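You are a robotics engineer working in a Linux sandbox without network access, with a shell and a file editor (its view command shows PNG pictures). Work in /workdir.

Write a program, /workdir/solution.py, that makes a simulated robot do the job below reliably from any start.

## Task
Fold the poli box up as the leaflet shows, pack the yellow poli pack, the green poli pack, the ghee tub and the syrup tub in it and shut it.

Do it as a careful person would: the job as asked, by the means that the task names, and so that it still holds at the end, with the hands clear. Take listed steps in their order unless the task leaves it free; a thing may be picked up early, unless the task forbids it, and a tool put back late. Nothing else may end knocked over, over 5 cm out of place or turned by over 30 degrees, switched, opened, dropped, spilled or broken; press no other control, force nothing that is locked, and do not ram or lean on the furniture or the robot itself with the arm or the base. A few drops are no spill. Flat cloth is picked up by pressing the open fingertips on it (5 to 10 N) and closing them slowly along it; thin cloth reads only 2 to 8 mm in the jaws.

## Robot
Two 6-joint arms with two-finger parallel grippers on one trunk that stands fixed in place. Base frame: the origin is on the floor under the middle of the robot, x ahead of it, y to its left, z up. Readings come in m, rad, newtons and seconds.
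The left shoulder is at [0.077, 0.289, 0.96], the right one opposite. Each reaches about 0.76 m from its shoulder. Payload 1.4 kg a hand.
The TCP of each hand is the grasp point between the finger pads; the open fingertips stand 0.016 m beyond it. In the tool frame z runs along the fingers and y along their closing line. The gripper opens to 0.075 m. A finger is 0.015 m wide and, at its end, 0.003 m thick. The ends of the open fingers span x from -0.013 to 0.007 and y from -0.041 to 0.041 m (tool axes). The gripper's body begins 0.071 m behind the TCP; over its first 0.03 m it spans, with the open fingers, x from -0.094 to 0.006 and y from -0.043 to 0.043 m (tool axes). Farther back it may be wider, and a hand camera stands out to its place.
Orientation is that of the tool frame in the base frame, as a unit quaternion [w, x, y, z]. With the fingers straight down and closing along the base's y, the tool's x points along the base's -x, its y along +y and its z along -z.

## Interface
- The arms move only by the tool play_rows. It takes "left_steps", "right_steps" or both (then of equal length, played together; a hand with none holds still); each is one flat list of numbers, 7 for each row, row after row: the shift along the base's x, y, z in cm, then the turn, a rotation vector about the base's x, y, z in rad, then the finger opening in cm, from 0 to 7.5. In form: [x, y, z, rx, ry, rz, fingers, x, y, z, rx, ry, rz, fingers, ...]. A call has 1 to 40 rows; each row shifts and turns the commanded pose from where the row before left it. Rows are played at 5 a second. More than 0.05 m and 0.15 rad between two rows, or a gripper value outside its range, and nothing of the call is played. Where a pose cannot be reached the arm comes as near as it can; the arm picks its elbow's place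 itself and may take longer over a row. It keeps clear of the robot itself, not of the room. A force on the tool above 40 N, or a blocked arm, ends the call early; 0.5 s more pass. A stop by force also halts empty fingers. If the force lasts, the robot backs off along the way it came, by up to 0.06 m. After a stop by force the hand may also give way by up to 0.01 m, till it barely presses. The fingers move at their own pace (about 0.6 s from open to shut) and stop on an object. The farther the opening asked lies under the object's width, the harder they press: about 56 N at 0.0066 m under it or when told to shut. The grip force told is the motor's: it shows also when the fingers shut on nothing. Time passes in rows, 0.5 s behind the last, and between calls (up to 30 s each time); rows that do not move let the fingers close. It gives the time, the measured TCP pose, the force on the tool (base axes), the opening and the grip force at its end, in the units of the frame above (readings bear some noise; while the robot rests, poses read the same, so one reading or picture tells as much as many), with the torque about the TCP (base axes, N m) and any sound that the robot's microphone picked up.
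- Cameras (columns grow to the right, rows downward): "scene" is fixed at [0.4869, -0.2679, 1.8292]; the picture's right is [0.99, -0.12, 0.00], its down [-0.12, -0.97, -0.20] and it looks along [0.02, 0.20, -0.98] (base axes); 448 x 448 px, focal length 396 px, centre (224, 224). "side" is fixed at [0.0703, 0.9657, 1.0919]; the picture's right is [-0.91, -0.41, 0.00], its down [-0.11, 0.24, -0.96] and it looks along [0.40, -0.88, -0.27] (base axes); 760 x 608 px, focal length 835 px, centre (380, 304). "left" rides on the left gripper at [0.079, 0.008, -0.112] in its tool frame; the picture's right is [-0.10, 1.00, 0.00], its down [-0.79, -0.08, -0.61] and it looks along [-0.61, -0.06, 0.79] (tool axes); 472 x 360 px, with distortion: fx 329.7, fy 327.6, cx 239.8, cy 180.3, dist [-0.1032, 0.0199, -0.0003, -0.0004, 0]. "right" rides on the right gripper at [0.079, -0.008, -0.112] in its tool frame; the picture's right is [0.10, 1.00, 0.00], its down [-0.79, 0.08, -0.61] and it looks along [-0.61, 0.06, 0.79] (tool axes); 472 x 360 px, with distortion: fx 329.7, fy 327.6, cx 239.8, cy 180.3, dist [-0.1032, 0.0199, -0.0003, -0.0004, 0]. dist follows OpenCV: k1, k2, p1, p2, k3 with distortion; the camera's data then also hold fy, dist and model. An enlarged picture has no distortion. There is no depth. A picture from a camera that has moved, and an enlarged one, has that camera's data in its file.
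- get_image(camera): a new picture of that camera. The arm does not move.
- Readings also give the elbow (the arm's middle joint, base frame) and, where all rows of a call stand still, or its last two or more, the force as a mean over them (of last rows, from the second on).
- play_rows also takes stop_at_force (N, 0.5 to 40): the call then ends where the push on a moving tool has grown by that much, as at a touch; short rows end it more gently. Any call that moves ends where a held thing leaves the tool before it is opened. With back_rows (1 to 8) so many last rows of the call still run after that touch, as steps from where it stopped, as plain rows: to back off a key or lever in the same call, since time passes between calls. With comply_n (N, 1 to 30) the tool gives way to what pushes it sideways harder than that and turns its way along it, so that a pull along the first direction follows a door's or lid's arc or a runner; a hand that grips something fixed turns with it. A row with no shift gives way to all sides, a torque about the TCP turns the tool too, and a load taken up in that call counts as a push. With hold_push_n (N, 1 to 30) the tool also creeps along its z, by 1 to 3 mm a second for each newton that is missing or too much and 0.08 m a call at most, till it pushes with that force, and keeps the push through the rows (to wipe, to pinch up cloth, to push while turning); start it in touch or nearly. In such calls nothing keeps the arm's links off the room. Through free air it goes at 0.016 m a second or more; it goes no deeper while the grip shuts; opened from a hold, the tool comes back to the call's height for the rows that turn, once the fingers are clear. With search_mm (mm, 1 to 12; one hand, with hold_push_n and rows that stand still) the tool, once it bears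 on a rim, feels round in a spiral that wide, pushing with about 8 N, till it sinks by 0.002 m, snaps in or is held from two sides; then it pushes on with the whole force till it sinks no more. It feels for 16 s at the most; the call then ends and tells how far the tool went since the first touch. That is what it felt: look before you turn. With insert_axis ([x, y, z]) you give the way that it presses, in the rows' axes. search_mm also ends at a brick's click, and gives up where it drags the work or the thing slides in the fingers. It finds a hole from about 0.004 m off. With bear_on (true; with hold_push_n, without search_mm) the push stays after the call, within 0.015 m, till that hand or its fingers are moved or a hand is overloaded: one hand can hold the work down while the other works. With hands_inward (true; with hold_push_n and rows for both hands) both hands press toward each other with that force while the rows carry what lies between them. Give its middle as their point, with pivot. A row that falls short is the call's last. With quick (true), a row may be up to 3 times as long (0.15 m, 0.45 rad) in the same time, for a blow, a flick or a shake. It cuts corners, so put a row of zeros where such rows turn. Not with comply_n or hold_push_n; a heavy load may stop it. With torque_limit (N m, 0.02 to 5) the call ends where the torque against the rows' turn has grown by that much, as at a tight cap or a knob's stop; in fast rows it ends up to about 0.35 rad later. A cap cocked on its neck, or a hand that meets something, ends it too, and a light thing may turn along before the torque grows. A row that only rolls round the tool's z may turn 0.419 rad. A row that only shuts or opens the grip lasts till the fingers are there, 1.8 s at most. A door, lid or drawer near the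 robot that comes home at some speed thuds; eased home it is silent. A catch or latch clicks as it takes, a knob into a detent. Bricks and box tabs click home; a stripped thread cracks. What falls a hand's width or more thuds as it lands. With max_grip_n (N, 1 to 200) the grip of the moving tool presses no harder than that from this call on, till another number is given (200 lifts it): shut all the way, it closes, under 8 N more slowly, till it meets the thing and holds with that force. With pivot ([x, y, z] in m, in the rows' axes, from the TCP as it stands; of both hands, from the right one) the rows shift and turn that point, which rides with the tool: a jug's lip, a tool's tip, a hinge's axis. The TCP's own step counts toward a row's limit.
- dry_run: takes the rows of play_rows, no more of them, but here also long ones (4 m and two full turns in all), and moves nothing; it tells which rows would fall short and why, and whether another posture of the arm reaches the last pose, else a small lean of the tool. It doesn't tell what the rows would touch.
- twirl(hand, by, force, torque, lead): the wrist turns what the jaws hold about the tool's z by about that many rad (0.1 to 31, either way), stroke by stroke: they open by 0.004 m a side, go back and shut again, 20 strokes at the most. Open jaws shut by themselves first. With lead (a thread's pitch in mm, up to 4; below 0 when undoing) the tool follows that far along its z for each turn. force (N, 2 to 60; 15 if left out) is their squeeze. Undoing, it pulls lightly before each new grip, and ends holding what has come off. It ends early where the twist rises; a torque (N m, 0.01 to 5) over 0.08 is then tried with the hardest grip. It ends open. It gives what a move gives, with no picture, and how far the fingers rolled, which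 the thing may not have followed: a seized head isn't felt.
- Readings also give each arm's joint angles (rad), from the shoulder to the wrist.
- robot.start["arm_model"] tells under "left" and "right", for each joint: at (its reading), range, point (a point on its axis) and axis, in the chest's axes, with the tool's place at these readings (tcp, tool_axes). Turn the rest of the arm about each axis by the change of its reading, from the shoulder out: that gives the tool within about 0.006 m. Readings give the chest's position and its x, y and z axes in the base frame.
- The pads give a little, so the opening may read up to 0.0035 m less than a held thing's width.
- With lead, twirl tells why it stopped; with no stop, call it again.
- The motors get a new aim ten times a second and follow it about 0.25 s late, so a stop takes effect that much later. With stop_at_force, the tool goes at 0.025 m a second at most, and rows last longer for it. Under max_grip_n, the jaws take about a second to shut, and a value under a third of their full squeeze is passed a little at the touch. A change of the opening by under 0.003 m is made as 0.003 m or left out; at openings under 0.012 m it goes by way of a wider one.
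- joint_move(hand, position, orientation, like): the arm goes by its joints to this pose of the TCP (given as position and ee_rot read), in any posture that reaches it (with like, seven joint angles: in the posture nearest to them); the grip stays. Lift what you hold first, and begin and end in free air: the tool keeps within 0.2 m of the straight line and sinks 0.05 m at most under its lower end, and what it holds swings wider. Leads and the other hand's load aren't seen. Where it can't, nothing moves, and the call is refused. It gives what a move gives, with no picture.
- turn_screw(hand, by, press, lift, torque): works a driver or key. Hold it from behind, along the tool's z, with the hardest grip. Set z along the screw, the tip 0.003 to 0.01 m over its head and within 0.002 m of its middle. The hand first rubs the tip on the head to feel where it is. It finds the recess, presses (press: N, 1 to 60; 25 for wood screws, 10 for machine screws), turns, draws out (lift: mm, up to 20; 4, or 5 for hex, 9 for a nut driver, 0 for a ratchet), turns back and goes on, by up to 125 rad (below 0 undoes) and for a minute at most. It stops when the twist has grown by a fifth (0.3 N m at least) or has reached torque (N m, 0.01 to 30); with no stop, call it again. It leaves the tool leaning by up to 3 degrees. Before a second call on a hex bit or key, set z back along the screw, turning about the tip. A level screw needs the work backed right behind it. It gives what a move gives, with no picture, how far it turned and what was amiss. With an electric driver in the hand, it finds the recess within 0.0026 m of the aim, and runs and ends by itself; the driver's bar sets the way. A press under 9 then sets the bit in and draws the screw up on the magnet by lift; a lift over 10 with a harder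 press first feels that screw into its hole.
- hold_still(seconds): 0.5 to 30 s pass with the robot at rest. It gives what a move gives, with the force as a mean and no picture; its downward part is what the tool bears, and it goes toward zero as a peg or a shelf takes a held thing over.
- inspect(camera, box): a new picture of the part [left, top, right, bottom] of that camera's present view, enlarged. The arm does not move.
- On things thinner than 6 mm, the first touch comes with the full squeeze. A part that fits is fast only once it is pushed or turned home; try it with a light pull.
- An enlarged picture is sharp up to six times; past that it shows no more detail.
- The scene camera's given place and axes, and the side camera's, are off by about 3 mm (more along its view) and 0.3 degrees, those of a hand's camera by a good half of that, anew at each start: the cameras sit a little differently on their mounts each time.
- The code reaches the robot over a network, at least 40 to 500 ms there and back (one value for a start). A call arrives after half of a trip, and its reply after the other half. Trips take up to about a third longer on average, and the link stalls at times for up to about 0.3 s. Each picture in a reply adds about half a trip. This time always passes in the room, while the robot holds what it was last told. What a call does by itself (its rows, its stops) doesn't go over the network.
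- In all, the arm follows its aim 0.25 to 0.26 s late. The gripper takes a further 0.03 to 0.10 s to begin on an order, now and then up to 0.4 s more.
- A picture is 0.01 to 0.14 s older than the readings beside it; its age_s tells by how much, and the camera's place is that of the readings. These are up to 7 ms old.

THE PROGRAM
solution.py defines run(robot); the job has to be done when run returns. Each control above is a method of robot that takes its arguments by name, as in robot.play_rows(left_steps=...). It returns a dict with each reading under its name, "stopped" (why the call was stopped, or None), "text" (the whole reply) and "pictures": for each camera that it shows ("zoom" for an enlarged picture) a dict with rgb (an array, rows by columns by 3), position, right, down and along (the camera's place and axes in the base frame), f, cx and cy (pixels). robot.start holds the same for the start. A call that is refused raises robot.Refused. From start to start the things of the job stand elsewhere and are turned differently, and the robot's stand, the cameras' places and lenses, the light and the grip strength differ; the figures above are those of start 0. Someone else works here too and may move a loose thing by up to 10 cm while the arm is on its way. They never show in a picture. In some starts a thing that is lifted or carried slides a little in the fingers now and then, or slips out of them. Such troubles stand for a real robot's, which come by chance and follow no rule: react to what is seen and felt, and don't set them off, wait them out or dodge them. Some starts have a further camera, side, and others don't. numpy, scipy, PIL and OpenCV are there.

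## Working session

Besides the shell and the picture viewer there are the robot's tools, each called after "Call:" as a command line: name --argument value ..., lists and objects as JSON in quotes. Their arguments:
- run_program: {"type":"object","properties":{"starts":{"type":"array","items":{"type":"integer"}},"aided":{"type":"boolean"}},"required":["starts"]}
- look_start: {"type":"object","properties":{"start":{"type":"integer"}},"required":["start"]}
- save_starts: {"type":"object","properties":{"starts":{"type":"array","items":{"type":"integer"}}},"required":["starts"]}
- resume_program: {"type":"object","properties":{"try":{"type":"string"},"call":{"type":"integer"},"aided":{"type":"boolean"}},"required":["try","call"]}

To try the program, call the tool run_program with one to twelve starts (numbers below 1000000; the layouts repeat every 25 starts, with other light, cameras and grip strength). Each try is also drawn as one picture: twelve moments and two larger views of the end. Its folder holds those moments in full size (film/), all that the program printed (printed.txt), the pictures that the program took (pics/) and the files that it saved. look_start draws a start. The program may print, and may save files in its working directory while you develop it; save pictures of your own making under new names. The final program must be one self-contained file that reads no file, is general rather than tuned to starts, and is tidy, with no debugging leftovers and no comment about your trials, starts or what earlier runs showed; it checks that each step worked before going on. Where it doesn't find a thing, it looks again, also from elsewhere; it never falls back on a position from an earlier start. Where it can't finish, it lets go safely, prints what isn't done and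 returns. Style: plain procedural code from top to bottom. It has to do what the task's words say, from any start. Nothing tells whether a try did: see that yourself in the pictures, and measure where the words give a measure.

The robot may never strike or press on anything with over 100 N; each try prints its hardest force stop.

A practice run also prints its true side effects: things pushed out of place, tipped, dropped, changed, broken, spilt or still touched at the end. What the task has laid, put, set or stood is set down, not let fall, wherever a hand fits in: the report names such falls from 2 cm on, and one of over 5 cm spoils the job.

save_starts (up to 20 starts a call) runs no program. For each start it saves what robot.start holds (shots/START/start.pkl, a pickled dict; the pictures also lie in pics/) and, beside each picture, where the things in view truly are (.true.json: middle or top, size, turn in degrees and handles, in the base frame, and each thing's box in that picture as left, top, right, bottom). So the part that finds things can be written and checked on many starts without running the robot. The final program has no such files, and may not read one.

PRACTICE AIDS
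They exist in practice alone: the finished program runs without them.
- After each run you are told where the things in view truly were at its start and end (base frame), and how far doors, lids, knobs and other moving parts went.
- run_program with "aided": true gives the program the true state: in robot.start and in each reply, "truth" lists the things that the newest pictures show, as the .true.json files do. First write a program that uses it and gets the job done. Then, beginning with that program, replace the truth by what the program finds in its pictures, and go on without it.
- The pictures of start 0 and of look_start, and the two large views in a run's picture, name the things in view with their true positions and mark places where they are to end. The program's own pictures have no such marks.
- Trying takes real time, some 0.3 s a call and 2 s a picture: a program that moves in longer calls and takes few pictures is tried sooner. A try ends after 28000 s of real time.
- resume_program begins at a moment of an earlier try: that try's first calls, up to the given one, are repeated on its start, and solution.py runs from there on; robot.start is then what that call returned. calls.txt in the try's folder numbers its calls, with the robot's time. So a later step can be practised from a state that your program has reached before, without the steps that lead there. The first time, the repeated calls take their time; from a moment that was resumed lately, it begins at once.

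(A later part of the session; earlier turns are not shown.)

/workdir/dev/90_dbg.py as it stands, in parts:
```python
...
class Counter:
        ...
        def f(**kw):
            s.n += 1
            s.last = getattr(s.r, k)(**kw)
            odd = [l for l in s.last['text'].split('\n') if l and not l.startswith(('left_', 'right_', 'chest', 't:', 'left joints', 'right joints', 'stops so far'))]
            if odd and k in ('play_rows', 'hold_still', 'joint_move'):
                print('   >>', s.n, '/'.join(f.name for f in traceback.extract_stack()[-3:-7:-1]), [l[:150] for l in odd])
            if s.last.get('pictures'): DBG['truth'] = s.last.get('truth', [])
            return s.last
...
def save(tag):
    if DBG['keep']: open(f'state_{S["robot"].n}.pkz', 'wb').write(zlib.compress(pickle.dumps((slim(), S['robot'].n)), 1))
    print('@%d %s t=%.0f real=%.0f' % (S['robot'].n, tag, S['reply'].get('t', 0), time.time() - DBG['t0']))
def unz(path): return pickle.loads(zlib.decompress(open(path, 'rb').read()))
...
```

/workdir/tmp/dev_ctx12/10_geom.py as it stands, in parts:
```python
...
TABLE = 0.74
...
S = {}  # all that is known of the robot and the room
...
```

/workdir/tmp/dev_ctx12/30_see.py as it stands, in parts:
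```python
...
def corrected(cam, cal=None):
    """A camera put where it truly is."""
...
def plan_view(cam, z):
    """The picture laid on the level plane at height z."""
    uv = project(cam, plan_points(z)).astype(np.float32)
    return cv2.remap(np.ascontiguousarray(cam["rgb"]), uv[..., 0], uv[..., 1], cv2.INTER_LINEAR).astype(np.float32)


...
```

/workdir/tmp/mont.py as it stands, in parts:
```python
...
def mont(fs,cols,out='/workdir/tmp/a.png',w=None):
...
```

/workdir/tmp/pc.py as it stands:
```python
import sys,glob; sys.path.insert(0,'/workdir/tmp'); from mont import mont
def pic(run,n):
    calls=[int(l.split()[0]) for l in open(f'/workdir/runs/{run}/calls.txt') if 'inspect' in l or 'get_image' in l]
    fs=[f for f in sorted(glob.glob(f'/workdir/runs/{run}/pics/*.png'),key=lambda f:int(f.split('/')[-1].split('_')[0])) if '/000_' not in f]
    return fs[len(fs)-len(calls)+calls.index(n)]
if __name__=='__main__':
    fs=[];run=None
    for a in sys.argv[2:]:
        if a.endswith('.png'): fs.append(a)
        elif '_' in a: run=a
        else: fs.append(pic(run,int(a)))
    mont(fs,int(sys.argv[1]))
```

```bash
cd /workdir; grep -h 'tray' runs/101_start116/log.txt | head -12 | cut -c1-150; echo; grep -H 'WIDE\|been moved' runs/090_*/log.txt runs/101_*/log.txt | grep -v ' NO ' | cut -c6-130 | grep -v 'start116\|start120\|start100\|start103'; head -c 1500 runs/101_start116/printed.txt
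```

```text
    see tray #44 q0.75  d[-2, 0, 0]
  slide tray [614, -96, 57] -> [694, -236, 47]
    see tray #84 q0.14 NO d[0, 0, 0]
    see tray #85 WIDE q0.48 NO d[0, 0, 0]
    see tray #88 right WIDE q0.57  d[-53, -15, 17]
    see tray #89 q0.33 NO d[0, 0, 0]
    see tray #106 q0.33 NO d[0, 0, 0]
    see tray #107 WIDE q0.48 NO d[0, 0, 0]
    see tray #110 left WIDE q0.74  d[24, 68, 0]
    see tray #111 q0.71  d[6, -4, 0]
  slide tray [671, -186, 64] -> [691, -226, 44]
    see tray #130 q0.22 NO d[0, 0, 0]

090_start101/log.txt:    see YPP #45 WIDE q1.00  d[-83, -11, 90] err[1, 1, 0]
090_start101/log.txt:    see GPP #45 WIDE q0.58  d[-5, -1, 90] err[0, 1, 0]
090_start101/log.txt:    see GT #45 WIDE q0.91  d[85, -36, 0] err[-2, -2, -90]
090_start101/log.txt:    see ST #45 WIDE q0.74  d[72, 54, 0] err[-1, -1, -90]
090_start101/log.txt:    see box #448 WIDE q0.84  d[43, -51, -21] err[-1, -1, 0] BW=57 L=45 LF=23
090_start101/log.txt:    see box #474 WIDE q0.87  d[41, -92, -3] err[-1, 0, 0] BW=49 L=56 RLW=86 LF=57
090_start101/log.txt:    see box #492 WIDE q0.68  d[26, -72, -4] err[-12, 29, 0] LS=84 BW=92 L=12 LF=76
090_start101/log.txt:    see box #512 WIDE q0.62  d[69, -138, 1] err[54, -105, 0] LS=89 BW=64 L=-1 LF=73
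090_start102/log.txt:    see YPP #46 WIDE q1.00  d[47, 70, 90] err[-2, -2, 0]
090_start102/log.txt:    see GPP #46 WIDE q0.70  d[3, 4, -90] err[-1, -2, 0]
090_start102/log.txt:    see GT #46 WIDE q0.98  d[-82, -41, 0] err[-1, -2, 90]
090_start102/log.txt:    see ST #46 WIDE q0.71  d[-7, -92, 0] err[0, -2, 90]
090_start104/log.txt:    see YPP #47 WIDE q1.00  d[4, -85, -90] err[8, 1, 0]
090_start104/log.txt:    see GPP #47 WIDE q0.65  d[2, -6, -90] err[8, 0, 0]
090_start104/log.txt:    see GT #47 WIDE q0.95  d[41, 80, 0] err[4, 0, -90]
090_start104/log.txt:    see ST #47 WIDE q0.66  d[-48, 78, 0] err[5, 0, -90]
090_start104/log.txt:    see YPP #389 left WIDE q0.74  d[2, 2, 1] err[8, 1, 1]
090_start105/log.txt:    see YPP #45 WIDE q1.00  d[62, 56, -90] err[-9, -2, 0]
090_start105/log.txt:    see GPP #45 WIDE q0.57  d[3, 3, 90] err[-8, -2, 0]
090_start105/log.txt:    see GT #45 WIDE q0.99  d[-88, -18, 0] err[-7, 0, 90]
090_start105/log.txt:    see ST #45 WIDE q0.76  d[-28, -85, 0] err[-7, 0, 90]
090_start105/log.txt:setback: the box has been moved
090_start106/log.txt:    see YPP #45 WIDE q1.00  d[51, 67, 90] err[-2, -3, 0]
090_start106/log.txt:    see GPP #45 WIDE q0.60  d[2, 4, -90] err[-1, -3, 1]
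090_start106/log.txt:    see GT #45 WIDE q0.91  d[-83, -34, 0] err[1, 0, -90]
090_start106/log.txt:    see ST #45 WIDE q0.67  d[-12, -90, 0] err[1, -1, -90]
090_start107/log.txt:    see YPP #45 WIDE q0.73  d[-86, -4, -91] err[1, -1, -1]
090_start107/log.txt:    see GPP #45 WIDE q0.63  d[-6, 0, -91] err[1, 0, -1]
090_start107/log.txt:    see GT #45 WIDE q0.83  d[82, -44, 0] err[3, -2, 90]
090_start107/log.txt:    see ST #45 WIDE q0.74  d[79, 46, 0] err[3, -2, 90]
090_start107/log.txt:    see box #105 WIDE q0.95  d[-38, 36, 1] err[3, 0, 0] 
090_start108/log.txt:    see YPP #45 WIDE q0.85  d[4, 87, 89] err[6, -5, -1]
090_start108/log.txt:    see GPP #45 WIDE q0.49  d[1, 10, 90] err[8, -2, -1]
090_start108/log.txt:    see GT #45 WIDE q0.93  d[-51, -79, 0] err[5, -8, 90]
090_start108/log.txt:    see ST #45 WIDE q0.75  d[39, -85, 0] err[6, -8, 90]
090_start108/log.txt:    see box #557 WIDE q0.58  d[60, 56, 11] err[11, -7, 0] BW=52 L=63 LF=96
090_start108/log.txt:    see box #589 WIDE q0.81  d[8, 42, -3] err[9, -5, 0] BW=56 L=50 LLW=79 LF=42(49)
090_start108/log.txt:    see box #611 left WIDE q0.69  d[9, 74, -1] err[7, -8, 0] LS=93(91) BW=58(49) L=52(53) LLW=80(89) RLW
090_start108/log.txt:    see box #635 left WIDE q0.99  d[3, 64, 2] err[4, -14, -1] RBE=99(90) BW=29(49) L=54(51) LLW=82(89) R
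090_start108/log.txt:    see box #674 WIDE q0.68  d[0, 30, 1] err[8, -46, -1] BW=100 L=6(53) RLW=82(90) LF=87(51)
090_start109/log.txt:    see YPP #45 WIDE q1.00  d[52, 66, 90] err[-6, 0, 1]
090_start109/log.txt:    see GPP #45 WIDE q0.63  d[2, 3, -90] err[-5, 0, 1]
090_start109/log.txt:    see GT #45 WIDE q0.99  d[-84, -33, 0] err[-3, 2, -89]
090_start109/log.txt:    see ST #45 WIDE q0.67  d[-13, -89, 0] err[-2, 2, -89]
090_start110/log.txt:    see YPP #45 WIDE q0.61  d[-9, 87, 91] err[4, 7, 1]
090_start110/log.txt:    see GPP #45 WIDE q0.38  d[1, 11, 90] err[4, 10, 0]
090_start110/log.txt:    see GT #45 WIDE q0.94  d[-34, -87, 0] err[4, 2, -90]
090_start110/log.txt:    see ST #45 WIDE q0.67  d[56, -75, 0] err[4, 3, -90]
090_start110/log.txt:    see box #74 WIDE q0.93  d[24, 83, -3] err[3, 4, 1] 
090_start111/log.txt:    see YPP #45 WIDE q1.00  d[57, 62, 90] err[3, -1, 0]
090_start111/log.txt:    see GPP #45 WIDE q0.65  d[2, 4, -90] err[4, -1, 0]
090_start111/log.txt:    see GT #45 WIDE q0.88  d[-86, -26, 0] err[7, 0, 90]
090_start111/log.txt:    see ST #45 WIDE q0.69  d[-20, -88, 0] err[7, -1, 90]
101_start112/log.txt:    see YPP #45 WIDE q0.90  d[85, 4, 91] err[3, 2, 1]
101_start112/log.txt:    see GPP #45 WIDE q0.71  d[6, 1, 90] err[3, 0, 0]
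101_start112/log.txt:    see GT #45 WIDE q0.86  d[-82, 42, 0] err[2, -2, 90]
101_start112/log.txt:    see ST #45 WIDE q0.68  d[-80, -48, 0] err[2, -2, 90]
101_start113/log.txt:    see YPP #45 WIDE q1.00  d[50, 68, 90] err[-5, -7, 0]
101_start113/log.txt:    see GPP #45 WIDE q0.60  d[3, 5, -90] err[-5, -6, 0]
101_start113/log.txt:    see GT #45 WIDE q0.90  d[-82, -37, 0] err[-3, -6, -90]
101_start113/log.txt:    see ST #45 WIDE q0.70  d[-10, -90, 0] err[-3, -6, -90]
101_start113/log.txt:    see tray #97 WIDE q0.75  d[-37, 94, 37]
101_start113/log.txt:    see box #570 WIDE q0.94  d[23, -46, -5] err[-5, -6, 0] BW=53 L=48 LF=78
101_start113/log.txt:    see box #641 WIDE q0.88  d[28, -110, -10] err[-5, -6, 0] LS=93 BW=55 L=49 LLW=87 LF=86
101_start114/log.txt:    see YPP #45 WIDE q1.00  d[61, 58, 89] err[-1, -5, 0]
101_start114/log.txt:    see GPP #45 WIDE q0.70  d[4, 3, 90] err[0, -5, 0]
101_start114/log.txt:    see GT #45 WIDE q0.94  d[-90, -20, 0] err[-2, -2, -90]
101_start114/log.txt:    see ST #45 WIDE q0.59  d[-28, -86, 0] err[-2, -3, -90]
101_start114/log.txt:    see box #76 WIDE q1.00  d[-54, 39, -2] err[1, -3, -1] 
101_start115/log.txt:    see YPP #45 WIDE q1.00  d[58, 60, -90] err[-3, 5, 0]
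101_start115/log.txt:    see GPP #45 WIDE q0.70  d[3, 4, -90] err[-2, 5, 1]
101_start115/log.txt:    see GT #45 WIDE q0.90  d[-86, -25, 0] err[1, 6, -90]
101_start115/log.txt:    see ST #45 WIDE q0.66  d[-23, -88, 0] err[1, 5, -90]
101_start115/log.txt:    see box #606 WIDE q0.90  d[32, 77, 7] err[0, 5, 0] BW=47 L=59 RLW=102(90) LF=68(83)
101_start117/log.txt:    see YPP #45 WIDE q0.96  d[48, 70, -90] err[-4, -9, -1]
101_start117/log.txt:    see GPP #45 WIDE q0.60  d[-1, 9, -90] err[-8, -5, 0]
101_start117/log.txt:    see GT #45 WIDE q0.94  d[-80, -42, 0] err[-2, -10, 89]
101_start117/log.txt:    see ST #45 WIDE q0.69  d[-6, -92, 0] err[-3, -10, 89]
101_start117/log.txt:    see box #556 WIDE q0.96  d[60, 70, 2] err[0, -7, 0] BW=54 L=53 RLW=98 LF=42(52)
101_start117/log.txt:    see box #619 WIDE q0.88  d[40, 63, 9] err[0, -7, -1] BW=55 L=51 LF=19(81)
101_start118/log.txt:    see YPP #45 WIDE q1.00  d[85, -3, -90] err[4, 3, 0]
101_start118/log.txt:    see GPP #45 WIDE q0.59  d[6, 1, -90] err[3, 3, 0]
101_start118/log.txt:    see GT #45 WIDE q0.91  d[-78, 46, 0] err[4, -1, 90]
101_start118/log.txt:    see ST #45 WIDE q0.65  d[-81, -44, 0] err[4, -1, 90]
101_start118/log.txt:    see tray #64 WIDE q0.84  d[36, 63, 24]
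101_start119/log.txt:    see YPP #45 WIDE q1.00  d[54, -64, 89] err[-9, -2, -1]
101_start119/log.txt:    see GPP #45 WIDE q0.63  d[3, -4, 90] err[-8, -2, -1]
101_start119/log.txt:    see GT #45 WIDE q0.79  d[-16, 90, 0] err[-4, -1, 90]
101_start119/log.txt:    see ST #45 WIDE q0.66  d[-84, 32, 0] err[-5, 0, 90]
101_start121/log.txt:    see YPP #45 WIDE q0.97  d[-46, -72, -90] err[-1, 3, 0]
101_start121/log.txt:    see GPP #45 WIDE q0.60  d[-3, -4, -90] err[0, 3, 0]
101_start121/log.txt:    see GT #45 WIDE q0.78  d[82, 46, 0] err[2, 2, 90]
101_start121/log.txt:    see ST #45 WIDE q0.62  d[5, 92, 0] err[2, 3, 90]
101_start122/log.txt:    see YPP #45 WIDE q1.00  d[65, 54, -90] err[1, -1, 0]
101_start122/log.txt:    see GPP #45 WIDE q0.64  d[3, 4, -90] err[1, 0, 0]
101_start122/log.txt:    see GT #45 WIDE q0.96  d[-88, -17, 0] err[3, -1, -90]
101_start122/log.txt:    see ST #45 WIDE q0.67  d[-32, -87, 0] err[3, -2, -90]
101_start122/log.txt:    see tray #85 WIDE q0.81  d[-10, 73, 22]
101_start123/log.txt:    see YPP #45 WIDE q1.00  d[62, -57, 89] err[-1, 2, 0]
101_start123/log.txt:    see GPP #45 WIDE q0.66  d[3, -4, 90] err[-1, 1, 0]
101_start123/log.txt:    see GT #45 WIDE q0.92  d[-27, 89, 0] err[1, 4, -89]
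101_start123/log.txt:    see ST #45 WIDE q0.74  d[-88, 22, 0] err[1, 3, -89]
101_start123/log.txt:    see box #542 WIDE q0.82  d[39, 70, 1] err[-2, 1, 0] BW=53 L=52 LF=32(60)
```

```bash
cd /workdir; for r in 113 118 122 120; do echo == $r; grep 'tray' runs/101_start$r/log.txt | head -8 | cut -c1-120; done; python3 - <<'E'
import sys; sys.path.insert(0,'/workdir/tmp')
from pc import pic; from mont import mont
mont([pic('101_start113',97),pic('101_start118',64),pic('101_start122',85),pic('101_start116',85),pic('101_start116',107)],3)
E
```

```text
== 113
    see tray #44 q0.88  d[-5, 1, 0]
  slide tray [559, 12, 53] -> [639, -268, 43]
    see tray #96 q0.11 NO d[0, 0, 0]
    see tray #97 WIDE q0.75  d[-37, 94, 37]
    see tray #98 q0.88  d[0, 2, 0]
  slide tray [602, -172, 80] -> [642, -252, 130]
    see tray #140 q0.87  d[-8, 3, 0]
    see tray #150 q0.87  d[-8, -3, -1]
== 118
    see tray #44 q0.93  d[-2, 5, 0]
  slide tray [472, -130, 178] -> [432, -330, 178]
    see tray #63 q0.12 NO d[0, 0, 0]
    see tray #64 WIDE q0.84  d[36, 63, 24]
    see tray #65 q0.96  d[1, 0, 0]
    see tray #66 q0.96  d[-1, 0, 0]
  slide tray [469, -267, 203] -> [429, -327, 183]
    see tray #116 q0.97  d[3, 14, 1]
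== 122
    see tray #44 q0.94  d[-2, 1, 0]
  slide tray [614, -78, 39] -> [694, -238, 39]
    see tray #84 q0.12 NO d[0, 0, 0]
    see tray #85 WIDE q0.81  d[-10, 73, 22]
    see tray #86 q0.95  d[0, 1, 0]
  slide tray [684, -165, 61] -> [424, 55, -9]
    see tray #429 q0.95  d[9, 2, 0]
    see tray #439 q0.89  d[17, -1, -1]
== 120
    see tray #45 q0.94  d[3, 4, -1]
  slide tray [378, -124, 179] -> [338, -304, 169]
    see tray #106 q0.13 NO d[0, 0, 0]
    see tray #107 WIDE q0.70  d[5, 56, 23]
    see tray #108 q0.91  d[0, 1, 0]
    see tray #139 q0.91  d[0, -1, 0]
```

View /workdir/tmp/a.png

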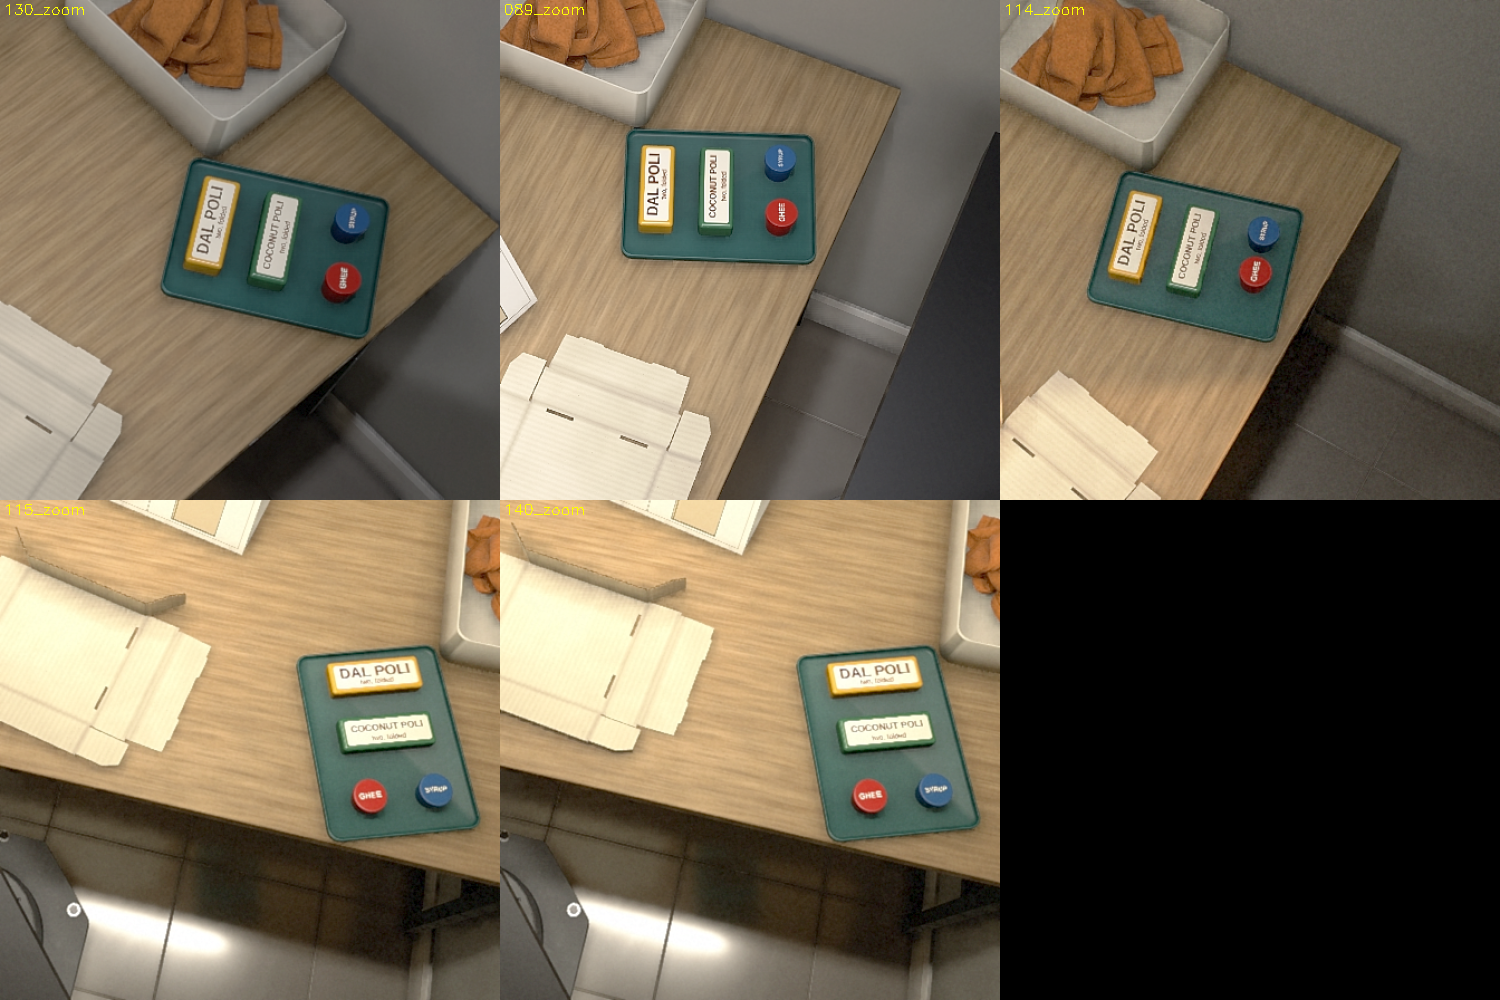

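```bash
cd /workdir; cat dev/42_room.py
```

```text
# ---------------------------------------------------------------- the room

LEAFLET = np.array([0.21, 0.185, 0.258])  # half its width, and how far back and up its sheet slopes
PACK, TUB, TRAY = np.array([62.5, 23, 13]), np.array([21, 21, 15.5]), np.array([130, 100, 6])  # half sizes, mm
LABEL = np.array([5.5, 5.0])  # the border about a pack's label
# in the order of packing: half size and place in the box
GOODS = {"yellow poli pack": (PACK, (0, -50)), "green poli pack": (PACK, (0, 4)),
         "ghee tub": (TUB, (-36, 54)), "syrup tub": (TUB, (36, 54))}


def robot_mask(cam):
    """What the robot covers in a picture of the scene camera."""
    mask = np.zeros(cam["rgb"].shape[:2], np.uint8)
    paint(mask, cam, np.array([(x, y, z) for x in (-0.06, 0.18) for y in (-0.44, 0.44) for z in (0.779, 0.9)]))
    for hand in HANDS:
        for middle, radius in zip(balls(hand, joints(hand), gap(hand)), RADII):
            size = (radius + 0.012 + 0.01 * (radius > 0.04)) * cam["f"] / ((middle - cam["position"]) @ cam["axes"][:, 2])
            cv2.circle(mask, project(cam, middle).round().astype(int).tolist(), int(size) + 1, 1, -1)
    return mask > 0


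def cells(points):
    """Indices of points in the table plan."""
    index = np.round((np.asarray(points)[..., :2] - PLAN[:2]) / PLAN[2]).astype(int)
    return tuple(np.moveaxis(np.clip(index, 0, np.array(PLAN[3:]) - 1), -1, 0))


def fill(outlines):
    """The cells of the table plan within polygons."""
    mask = np.zeros(PLAN[3:], np.uint8)
    for outline in outlines:
        cv2.fillPoly(mask, [np.round((np.asarray(outline)[:, :2] - PLAN[:2]) / PLAN[2]).astype(np.int32)[:, ::-1].copy()], 1)
    return mask > 0


def hull(mask):
    return cv2.convexHull((np.argwhere(mask) * PLAN[2] + PLAN[:2]).astype(np.float32))[:, 0]


def largest(mask):
    labels = ndimage.label(mask)[0]
    return mask & (labels == np.argmax(np.r_[0, np.bincount(labels.ravel())[1:]]))


def distances(mask):
    """How far (mm) each cell of the plan is from the marked ones."""
    return np.minimum(cv2.distanceTransform(np.uint8(~mask), cv2.DIST_L2, 5), 300) * PLAN[2] / MM


def rectangle(mask):
    """The pose of the least rectangle about cells of the plan, with its x along its length."""
    middle, size, degrees = cv2.minAreaRect(hull(mask))
    return np.array([*middle, S["box"][2], np.radians(degrees + 90 * (size[1] > size[0]))])


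def footprint(pose, half):
    return to_world(np.array([(1, 1, 0), (1, -1, 0), (-1, -1, 0), (-1, 1, 0)]) * half, pose)


def solid(pose, half):
    return block(pose[:3] + EZ * half[2] * MM, rot(EZ * pose[3]), half * MM)


def tray_solid():
    return solid(S["tray"], TRAY + [0, 0, 12])


def in_frame(pose, points):
    """Points (mm) in the frame of a thing."""
    return (points - pose[:3]) @ rot(EZ * pose[3]) / MM


def carrier(name):
    """What one of the goods lies on: the box, the tray or the table."""
    for thing, half in (("box", [90, 95]), ("tray", TRAY[:2])):
        if (np.abs(in_frame(S[thing], S["goods"][name][:3])[:2]) < half).all():
            return thing
    return "table"


def find_leaflet(cams, blank):
    """The middle of the foot of the leaflet's sheet and the way it faces, or None."""
    def rim(out):
        u, v = np.linspace(-0.95, 0.95, 14), np.linspace(0.05, 0.7, 6)
        sides = [np.c_[0 * v + sign * (1 + out), v, v] for sign in (-1, 1)]
        return np.vstack([np.c_[u, 0 * u - out, 0 * u + max(0, -out)], *sides]) * LEAFLET

    u, v = (g.ravel() for g in np.meshgrid(np.linspace(-0.8, 0.8, 6), [0.2, 0.45, 0.7]))
    inner, outer = np.vstack([rim(-0.025), rim(-0.06), np.c_[u, v, v] * LEAFLET]), np.vstack([rim(0.03), rim(0.12)])
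    maps = []
    for cam in cams:
        rgb = cam["rgb"].astype(np.float32) / S["paper"]["scene"]
        white = (rgb[..., 2] > 0.9 * rgb[..., 0]) & (rgb.min(2) > 0.55)
        white = ndimage.gaussian_filter(ndimage.binary_closing(white, iterations=2) * 2.0 - 1, 1.2)
        own = np.zeros(white.shape, np.uint8)
        cv2.fillConvexPoly(own, cv2.convexHull(project(cam, plan_points(TABLE)[blank]).astype(np.int32)), 1)
        maps.append(np.where(cam["hidden"], 0, np.where(own, -1, white)))
    white = np.pad(np.sum(maps, 0) / np.maximum(np.sum(np.array(maps) != 0, 0), 1), 1)

    def score(poses):
        c, s = np.cos(poses[:, 2:]), np.sin(poses[:, 2:])
        total = 0
        for sign, P in ((1, inner), (-1, outer)):
            world = np.stack([poses[:, :1] + c * P[:, 0] - s * P[:, 1], poses[:, 1:2] + s * P[:, 0] + c * P[:, 1], TABLE + P[:, 2] + 0 * c], -1)
            px = np.clip(project(cams[0], world).round().astype(int) + 1, 0, len(white) - 1)
            total = total + sign * white[px[..., 1], px[..., 0]].sum(1)
        return total

    poses = np.mgrid[0.25:1.0:0.02, -0.5:0.8:0.02, -2.2:0.3:0.08].reshape(3, -1).T
    for step in (0.005, 0.002, 0.002):
        poses = poses[score(poses).argmax()] + np.mgrid[-3:4, -3:4, -3:4].reshape(3, -1).T * step * np.array([1, 1, 4])
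    scores = score(poses)
    return poses[scores.argmax()] if scores.max() > 30 else None


def front_edge(table, seen):
    """The line before the robot where the cells that look like table begin: its normal, and how far off it is."""
    points, votes, best = plan_points(0)[seen], table[seen] * 2.0 - 1, (0, EX, 0)
    for degrees in np.arange(-65, 65, 0.5):
        inward = turn(EZ, degrees) @ EX
        sums = np.cumsum(np.histogram(points @ inward, 250, (-0.1, 0.4), weights=votes)[0])
        steps = sums[30:] - 2 * sums[15:-15] + sums[:-30]
        best = max(best, (steps.max(), inward, 0.002 * (steps.argmax() + 16) - 0.1), key=lambda entry: entry[0])
    return best[1], best[2] + 0.004


def read_room(cams, close_ups=()):
    """Where the table is and what stands on it, from scene pictures of the flat blank; hand pictures fill in what those miss."""
    blank = fill([to_world(np.c_[panel[3], np.zeros(len(panel[3]))]) for panel in PANELS.values()])
    view, seen, overlooked = np.zeros((*PLAN[3:], 3)), fill([]), fill([])
    for cam in [*cams[::-1], *close_ups]:
        new = ~seen & (plan_view(dict(cam, rgb=~cam["hidden"] * np.float32(1)), TABLE) > 0.99)
        if "hand" in cam:
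            new &= plan_points(0)[..., 0] > 0.3
            view[new] = plan_view(cam, TABLE)[new] * S["paper"]["scene"] / S["paper"][cam["hand"]]
        else:
            view[new], overlooked = plan_view(cam, TABLE)[new], overlooked | new
        seen |= new
    view = ndimage.gaussian_filter(view, (1, 1, 0)) + 4
    paper = S["paper"]["scene"] = np.median(view[blank & seen], 0)
    tint = np.log(view[..., ::2] / view[..., 1:2])
    ring = ndimage.binary_dilation(blank, iterations=12) & ~ndimage.binary_dilation(blank, iterations=3) & seen
    wood = np.median(tint[ring & (tint[..., 0] - tint[..., 1] > np.log(paper[0] / paper[2]) + 0.12)], 0)
    sunlit = (view[..., 0] > 240) & (view[..., 2] < 0.8 * view[..., 0]) & (view[..., 1] > 0.7 * view[..., 0])
    table = seen & ((np.abs(tint - wood) < [0.11, 0.13]).all(-1) & (view[..., 1] > 0.22 * paper[1]) | sunlit)
    table = ndimage.binary_opening(table | ndimage.binary_dilation(blank, iterations=2), iterations=2)
    labels = ndimage.label(table)[0]
    table &= np.bincount(labels.ravel(), overlooked.ravel())[labels] > 2500
    sure = table & ~ndimage.binary_dilation(blank, iterations=3) | ndimage.binary_erosion(blank, iterations=12)
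    teal = seen & (distances(fill([hull(sure)])) < 60) & (tint[..., 0] - np.log(paper[0] / paper[1]) < -0.3)
    S["tray"] = rectangle(teal & ndimage.binary_fill_holes(largest(ndimage.binary_closing(teal, iterations=3))))
    known = [footprint(S["tray"], TRAY)]
    inward, edge = front_edge(table, overlooked & ~ndimage.binary_dilation(blank | fill(known), iterations=3))
    outline = hull((sure | fill([footprint(S["tray"], TRAY - 10)])) & (plan_points(0) @ inward > edge))
    top = fill([outline])
    things = ndimage.binary_opening(top & seen & ~table & (np.abs(tint - wood) > 0.2).any(-1), iterations=5)
    leaflet = find_leaflet(cams, blank)
    if leaflet is not None:
        foot, M = np.array([*leaflet[:2], TABLE]), rot(EZ * leaflet[2])
        A, b = block(foot + M @ (LEAFLET * [0, 0.5, 0.5]), M, LEAFLET * [1, 0.55, 0.53])
        face = M @ unit([0, -LEAFLET[2], LEAFLET[1]])
        S["room"]["leaflet"] = np.vstack([A, face]), np.r_[b, face @ foot + 0.005]
        sheet = foot + np.array([(1, 0, 0), (1, 1, 1), (-1, 1, 1), (-1, 0, 0)]) * LEAFLET @ M.T
        eye = cams[0]["position"]
        known.append(eye + (sheet - eye) * (eye[2] - TABLE) / (eye[2] - sheet[:, 2:]))
    things = ndimage.binary_opening(things & ~ndimage.binary_dilation(fill(known), iterations=8), iterations=4)
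    trunk = np.linalg.norm(plan_points(0), axis=-1) < 0.11
    S["clutter"], S["top"] = distances(things | trunk), distances(~top)
    for hand, way in zip(HANDS, np.outer([1, -1], cross(EZ, inward))):  # beyond the table's ends there may be a wall
        S["room"][hand] = -way[None], np.array([-max(S["feet"][hand][0] @ way + 0.235, (outline @ way[:2]).max())])


def look_past_tray():
    """Pictures of the table beyond the tray, which the scene camera may not take in."""
    hand, pictures = HANDS[int(S["tray"][1] < S["box"][1])], []
    beyond = S["tray"] - 0.2 * np.r_[S["room"][hand][0][0], 0]
    for pose in viewpoints(hand, beyond, (0.36, 0.5), 3, 0.3):
        travel(hand, pose, 130)
        pictures.append(corrected(hand_picture(hand)))
    park(hand)
    return pictures


def outline_points(angles, names=PANELS, step=15):
    """Points along the edges of the panels, in the box frame."""
    frames, points = panel_frames(angles), []
    for name in names:
        flat = np.vstack([along_outline(PANELS[name][3], step)[0], PANELS[name][3]])
        points.append(np.c_[flat, np.full(len(flat), CARD / 2)] @ frames[name][0].T + frames[name][1])
    return np.vstack(points)


def swept(states):
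    return np.vstack([outline_points({**S["angles"], **state}, step=25) for state in states])


def placed(points, boxes):
    """Points of the box frame in the base frame, for each of many poses of the box."""
    c, s, (x, y, z) = np.cos(boxes[:, 3:]), np.sin(boxes[:, 3:]), np.asarray(points, float).T * MM
    return np.stack([c * x - s * y, s * x + c * y, z + 0 * c], -1) + boxes[:, None, :3]


def floor_room(name):
    """How far each cell of the plan is from what lies on the table, other than this thing and its load."""
    outlines = [footprint(pose, GOODS[k][0]) for k, pose in S["goods"].items() if carrier(k) == "table"]
    if name != "tray":
        outlines.append(footprint(S["tray"], TRAY))
    else:
        lows = [to_world(points[points[:, 2] < 45]) for points in (outline_points(S["angles"], [panel], 5) for panel in PANELS)]
        outlines += [cv2.convexHull(low[:, :2].astype(np.float32))[:, 0] for low in lows if len(low)]
    return distances(fill(outlines))


def footing(name, poses, shapes=()):
    """How well the table bears the box or the tray at many poses: 10 is safe. A tipped box bears on the wall that is down."""
    def inside(*points):
        return S["top"][cells(placed([(*point, 0) for point in points], poses))].min(1)

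    x, y = (80, 85) if name == "box" else (105, 75)
    margins = [inside((x, y), (x, -y), (-x, y), (-x, -y)) + 6, (inside((0, 80 * (name == "box"))) - 20) / 3]
    return np.min(margins + [inside((0, 185 * np.sign(shape["base"]))) / 2 for shape in shapes if "base" in shape], 0)


def elbow_room(name, poses, points, floor=None, shapes=()):
    """How far (mm) points of the box or the tray keep from all else, and no more than its footing, at many poses."""
    world, floor = placed(points, poses), floor_room(name) if floor is None else floor
    gaps = [floor[cells(world[:, points[:, 2] < 45])].min(1), S["clutter"][cells(world[:, points[:, 2] < 120])].min(1),
            footing(name, poses, shapes)]
    gaps += [(A @ world.swapaxes(1, 2) - b[:, None]).max(1).min(1) / MM for A, b in (SHELF, *S["room"].values())]
    return np.min(gaps, 0)
```

```bash
cd /workdir; grep -n "^PLAN\|def plan_view\|def plan_points\|def viewpoints" -A8 dev/30_see.py dev/40_cal.py | head -70; cat > tmp/rm.py <<'E'
exec(open('/workdir/tmp/env.py').read())
from PIL import Image
ims=[]
for r in sys.argv[1:]:
    R=f'/workdir/runs/{r}/'
    d,n=unz(sorted(glob.glob(R+'state_*'),key=lambda f:int(f.split('_')[-1][:-4]))[0]); S.update(d)
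    v=np.clip(plan_view(corrected(S['scene']),TABLE),0,255).astype(np.uint8).copy()
    for m,c in ((S['clutter']==0,(255,0,0)),(S['top']>0,(0,0,255))):
        cv2.drawContours(v,cv2.findContours(np.uint8(m),cv2.RETR_LIST,cv2.CHAIN_APPROX_NONE)[0],-1,c,1)
    ims.append(cv2.resize(v[::-1,::-1],None,fx=1.6,fy=1.6))
Image.fromarray(np.vstack([np.hstack(ims[i:i+2]) for i in range(0,len(ims),2)])).save('tmp/a.png')
print(ims[0].shape)
E
OMP_NUM_THREADS=1 python3 tmp/rm.py 101_start113 101_start118 101_start122 101_start116
```

```text
dev/30_see.py:99:PLAN = (0.0, -0.8, 0.003, 334, 534)  # the table plan: x and y of its corner, m a cell, cells along x and y
dev/30_see.py-100-
dev/30_see.py-101-
dev/30_see.py:102:def plan_points(z):
dev/30_see.py-103-    x, y = np.meshgrid(np.arange(PLAN[3]), np.arange(PLAN[4]), indexing="ij")
dev/30_see.py-104-    return np.stack([PLAN[0] + x * PLAN[2], PLAN[1] + y * PLAN[2], np.full(x.shape, z)], -1)
dev/30_see.py-105-
dev/30_see.py-106-
dev/30_see.py:107:def plan_view(cam, z):
dev/30_see.py-108-    """The picture laid on the level plane at height z."""
dev/30_see.py-109-    uv = project(cam, plan_points(z)).astype(np.float32)
dev/30_see.py-110-    return cv2.remap(np.ascontiguousarray(cam["rgb"]), uv[..., 0], uv[..., 1], cv2.INTER_LINEAR).astype(np.float32)
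dev/30_see.py-111-
dev/30_see.py-112-
dev/30_see.py-113-def find_blank(cam, table):
dev/30_see.py-114-    """Search the whole table for the flat blank's outline. Gives its pose and how well it fits."""
dev/30_see.py-115-    view = plan_view(cam, table + CARD * MM)
--
dev/40_cal.py:106:def viewpoints(hand, thing, distances, count, scatter):
dev/40_cal.py-107-    """Poses, differing in all joints, from which a hand's camera looks at a thing."""
dev/40_cal.py-108-    rng, poses = np.random.default_rng(0), []
dev/40_cal.py-109-    solids = [tray_solid(), *panels()]
dev/40_cal.py-110-    for _ in range(1500):
dev/40_cal.py-111-        target = to_world(rng.uniform([-90, -130, 0], [90, 60, 0]) * scatter, thing)
dev/40_cal.py-112-        R = (turn(EZ, heading(hand, target)) @ turn(EY, rng.uniform(-50, 15)) @ turn(EX, rng.uniform(-35, 35))
dev/40_cal.py-113-             @ turn(EZ, rng.uniform(-90, 90)) @ DOWN)
dev/40_cal.py-114-        look = R @ unit([-0.4, 0, 0.9])
(534, 854, 3)
```

View /workdir/tmp/a.png

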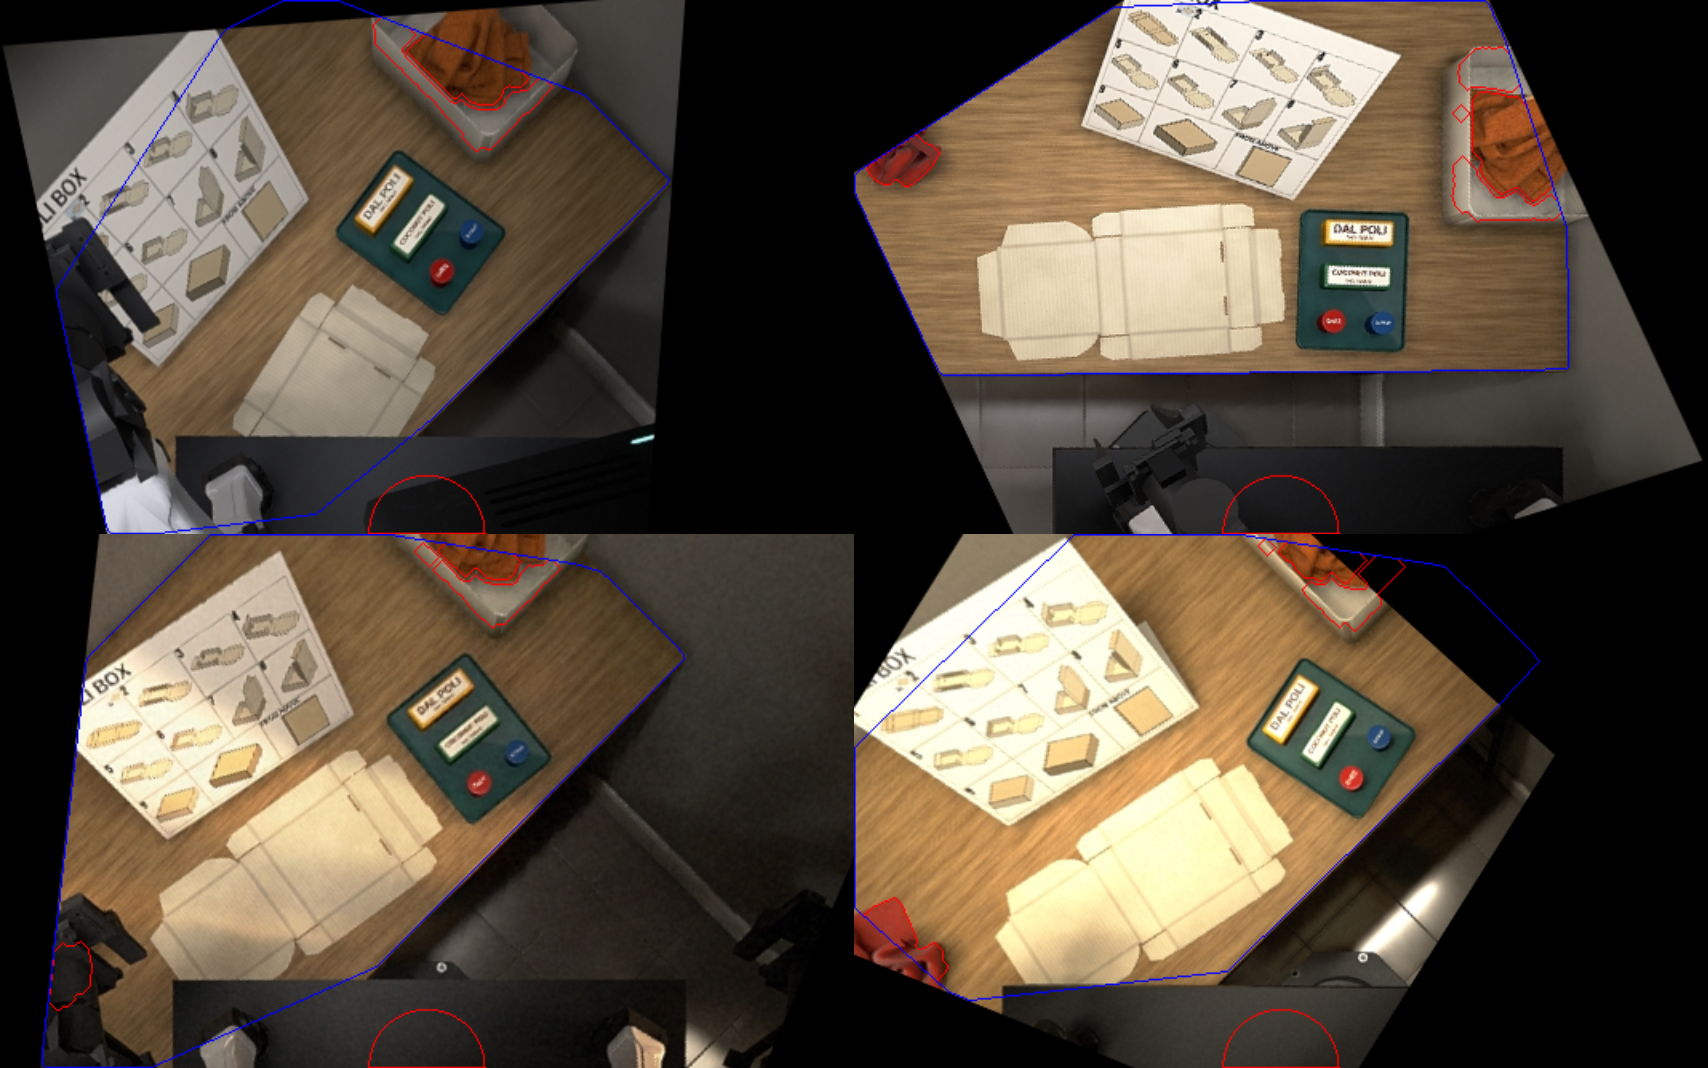

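```bash
cd /workdir; sed -n 1,148p dev/44_track.py
```

```text
# ---------------------------------------------------------------- following the box, the tray and the goods

SWEEPS = {"back wall": (0, 93, 1.2), "lid": (-6, 99, 1.5), "lid flap": (-27, 100, 3), **dict.fromkeys(FRONT, (0, 97, 3))}


def tints(cam, blur=0.8):
    """The logarithms of a picture's red, green and blue, less those of the card; what is hidden has none."""
    rgb = ndimage.gaussian_filter(cam["rgb"].astype(np.float32), (blur, blur, 0))
    rgb[cam["hidden"]] = np.nan
    return np.moveaxis(np.log((rgb + 8) / (np.float32(S["paper"][cam.get("hand", "scene")]) + 8)), -1, 0)


def fluting(cam):
    """How much (0 to 1) each pixel looks like an edge that is cut across the flutes: it is dotted, and changes every way."""
    grey = np.log(cam["rgb"][..., :2].mean(-1, dtype=np.float32) / np.float32(S["paper"][cam.get("hand", "scene")][1]) + 0.12)
    size = max(1.0, 1.3 * MM * cam["f"] / np.linalg.norm(cam["position"] - S["box"][:3]))
    gx, gy = (ndimage.gaussian_filter(grey, 0.6 * size, order) * size for order in ((0, 1), (1, 0)))
    xx, yy, xy = (ndimage.gaussian_filter(g, 1.3 * size) for g in (gx * gx, gy * gy, gx * gy))
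    half = np.hypot((xx - yy) / 2, xy)
    dots = np.sqrt(np.abs((xx + yy) / 2 - half)) - 0.12 * np.sqrt((xx + yy) / 2 + half)
    dots = np.maximum(dots - ndimage.gaussian_filter(dots, 5 * size), 0)
    return dots / (dots + 0.012)


def edge_image(cam, blur):
    """Measures in which the card's edges stand out: its paleness, its hue, which shade does not change, and its fluting."""
    red, _, blue = tints(cam, blur)
    return np.dstack([np.maximum(1.6 * blue - 0.6 * red, -1.5), 2 * np.minimum(blue - red, 0), fluting(cam)])


def probe(image, cam, points):
    """A picture's values at points in the room."""
    uv = project(cam, points).astype(np.float32).reshape(-1, points.shape[-2], 2)
    return cv2.remap(image, uv, None, cv2.INTER_LINEAR, borderValue=[np.nan] * 4).reshape(points.shape[:-1] + image.shape[2:])


def search(score, pose, reach, spin, size):
    """The pose within a reach (m) and a spin (degrees) that scores best, and its score. The thing is so many m across."""
    for step in (0.004, 0.002, 0.001, 0.0005):
        n, m = int(reach / step), int(np.radians(spin) * size / step / 2)
        poses = pose + np.mgrid[-n:n + 1, -n:n + 1, 0:1, -m:m + 1].reshape(4, -1).T * [step, step, 0, 2 * step / size]
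        scores = np.concatenate([score(part) for part in np.array_split(poses, len(poses) // 2000 + 1)])
        pose, reach, spin = poses[scores.argmax()], 1.1 * step, np.degrees(2.2 * step / size) * (spin > 0)
    return pose, scores.max()


def screened(points, eye, solids):
    """Whether solids stand between points and an eye."""
    hidden, rays = np.zeros(len(points), bool), eye - points
    for A, b in solids:
        room, rate = b - points @ A.T, rays @ A.T + 1e-12
        first, last = np.where(rate < 0, room / rate, 0.005).max(1), np.where(rate > 0, room / rate, 1).min(1)
        hidden |= np.maximum(first, 0.005) < last
    return hidden


def box_edges():
    """Points on the panels' outlines and their normals, and the numbers of their panels and of those beyond (-1: none)."""
    edges = []
    for own, (name, (parent, _, _, outline)) in enumerate(PANELS.items()):
        points, normals = along_outline(outline, 4)
        beyond = np.full(len(points), -1)
        for k, (neighbour, (its_parent, _, _, its_outline)) in enumerate(PANELS.items()):
            if neighbour == parent or its_parent == name:
                beyond[within(its_outline, points + normals)] = k
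        edges.append((np.c_[points, 0 * beyond + CARD / 2], np.c_[normals, 0 * beyond], 0 * beyond + own, beyond))
    return [np.concatenate(column) for column in zip(*edges)]


def edge_frames(angles):
    """The edge points in the box frame, the ways out of their panels, and the normals of their inner faces and of those beyond."""
    (points, normals, own, beyond), (R, t) = S["edges"], map(np.array, zip(*panel_frames(angles).values()))
    return (R[own] @ points[..., None])[..., 0] + t[own], (R[own] @ normals[..., None])[..., 0], R[own, :, 2], R[beyond, :, 2]


def wall_closed(angles):
    return sum(angles[name] for name in FRONT) > 245


def edge_probes(angles, cam, width):
    """Which edge points show, the way across them in the picture, for each two pale points and a dark one, and which are fluted.

    A cut edge that faces the camera is a dark line. A face is paler than the room beyond it, and than a face that looks up less.
    """
    points, out, face, next_face = edge_frames(angles)
    view = to_box(cam["position"]) - points
    view /= np.linalg.norm(view, axis=1)[:, None]
    across = cross(cross(face, out), view)
    across *= (np.sign((across * out).sum(1)) / np.linalg.norm(across, axis=1))[:, None]
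    cut, facing_eye = S["edges"][3] < 0, (face * view).sum(1)
    up = np.sign(facing_eye) * face[:, 2] > 0.3
    ridge = ~cut & (facing_eye < 0) & ((face * next_face).sum(1) < 0.85) & (up | ((next_face * view).sum(1) > 0))
    dark = cut & ((out * view).sum(1) > 0.45)
    pale = ~dark & (np.abs(facing_eye) > 0.2) & (cut | ridge) & (up | (points[:, 2] > 60))
    points = points + (face * np.sign(facing_eye)[:, None] + out * ridge[:, None]) * (pale * CARD / 2)[:, None]
    buried = np.isin(S["edges"][2], [list(PANELS).index(name) for name in EARS[:2]]) & wall_closed(angles)
    frames, shown = panel_frames(angles), np.flatnonzero((dark | pale) & ~buried)
    solids = [SHELF, *S["room"].values(), *others(None), *(slab(name, frames) for name in PANELS)]
    shown = shown[~screened(to_world(points[shown]), cam["position"], solids)]
    offsets = np.where(dark[shown, None], [-1.5 - width, 1.5 + width, 0], [-width, -width, width])
    fluted = dark & (np.abs(S["edges"][1][:, 0]) > 0.8) & ((out * view).sum(1) > 0.7)
    return shown, across[shown], points[shown] + offsets.T[..., None] * across[shown], fluted[shown]


def contrast(image, cam, probes, fluted):
    """How clearly (0 to 1) edges show at probes; less than 0 where there is none, and 0 where they are hidden."""
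    values = probe(image, cam, probes)
    one, two, dark = np.moveaxis(values + np.roll(values, 1, -2), -3, 0) / 2  # neighbours even out the flutes
    step = np.maximum((one + two) / 2 - dark, 0)[..., :2].sum(-1) / 1.5
    step /= step + 0.15
    return np.nan_to_num(np.where(fluted, 0.3 * step + 1.3 * dark[..., 2] - 0.45, step - 0.25))


def agreement(image, cam, angles, width):
    """How well the box's edges agree with a picture, point by point; edges that fall together count once."""
    _, _, probes, fluted = edge_probes(angles, cam, width)
    middles = to_world(probes.mean(0))
    seen = project(cam, middles) * np.linalg.norm(cam["position"] - S["box"][:3]) / cam["f"] / MM
    return contrast(image, cam, to_world(probes), fluted) / np.exp(-squares(seen, seen) / 9).sum(1)


def fit_box(cam, image, doubts):
    """Adjust the box's pose and the angles that are in doubt till its edges fall on those in a picture."""
    names, prior = list(doubts), np.diag(np.array([50, 50, 20, *doubts.values()]) ** -2.0)
    total = np.zeros(len(prior))
    for width in (5, 4, 3, 2):
        shown, across, probes, fluted = edge_probes(S["angles"], cam, 1.2)
        offsets = np.arange(-width, width + 0.1, 0.4)
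        scores = contrast(image, cam, to_world(probes + offsets[:, None, None, None] * across), fluted)
        peak, points = scores.argmax(0), edge_frames(S["angles"])[0][shown]
        found = (scores.max(0) > 0.12) & (peak > 0) & (peak < len(offsets) - 1)
        shifts = [EX, EY, np.cross(EZ, points) * np.radians(1)]
        shifts += [edge_frames({**S["angles"], name: S["angles"][name] + 1})[0][shown] - points for name in names]
        J, step = np.stack([(shift * across).sum(1) for shift in shifts], 1), np.zeros(len(prior))
        for _ in range(5):
            weight = 0.3 * found / (1 + ((offsets[peak] - J @ step) / (width / 3)) ** 2)
            step = np.linalg.solve(J.T @ (J * weight[:, None]) + prior, J.T @ (weight * offsets[peak]) - prior @ total)
        total += step
        S["box"] = np.r_[to_world([*step[:2], 0]), S["box"][3] + np.radians(step[2])]
        S["angles"].update({name: S["angles"][name] + change for name, change in zip(names, step[3:])})
    scores = agreement(image, cam, S["angles"], 1.2)
    return (scores > 0.06).sum() / max(80, (scores != 0).sum())


def borne_by(names):
    """These panels and all that hang on them."""
```

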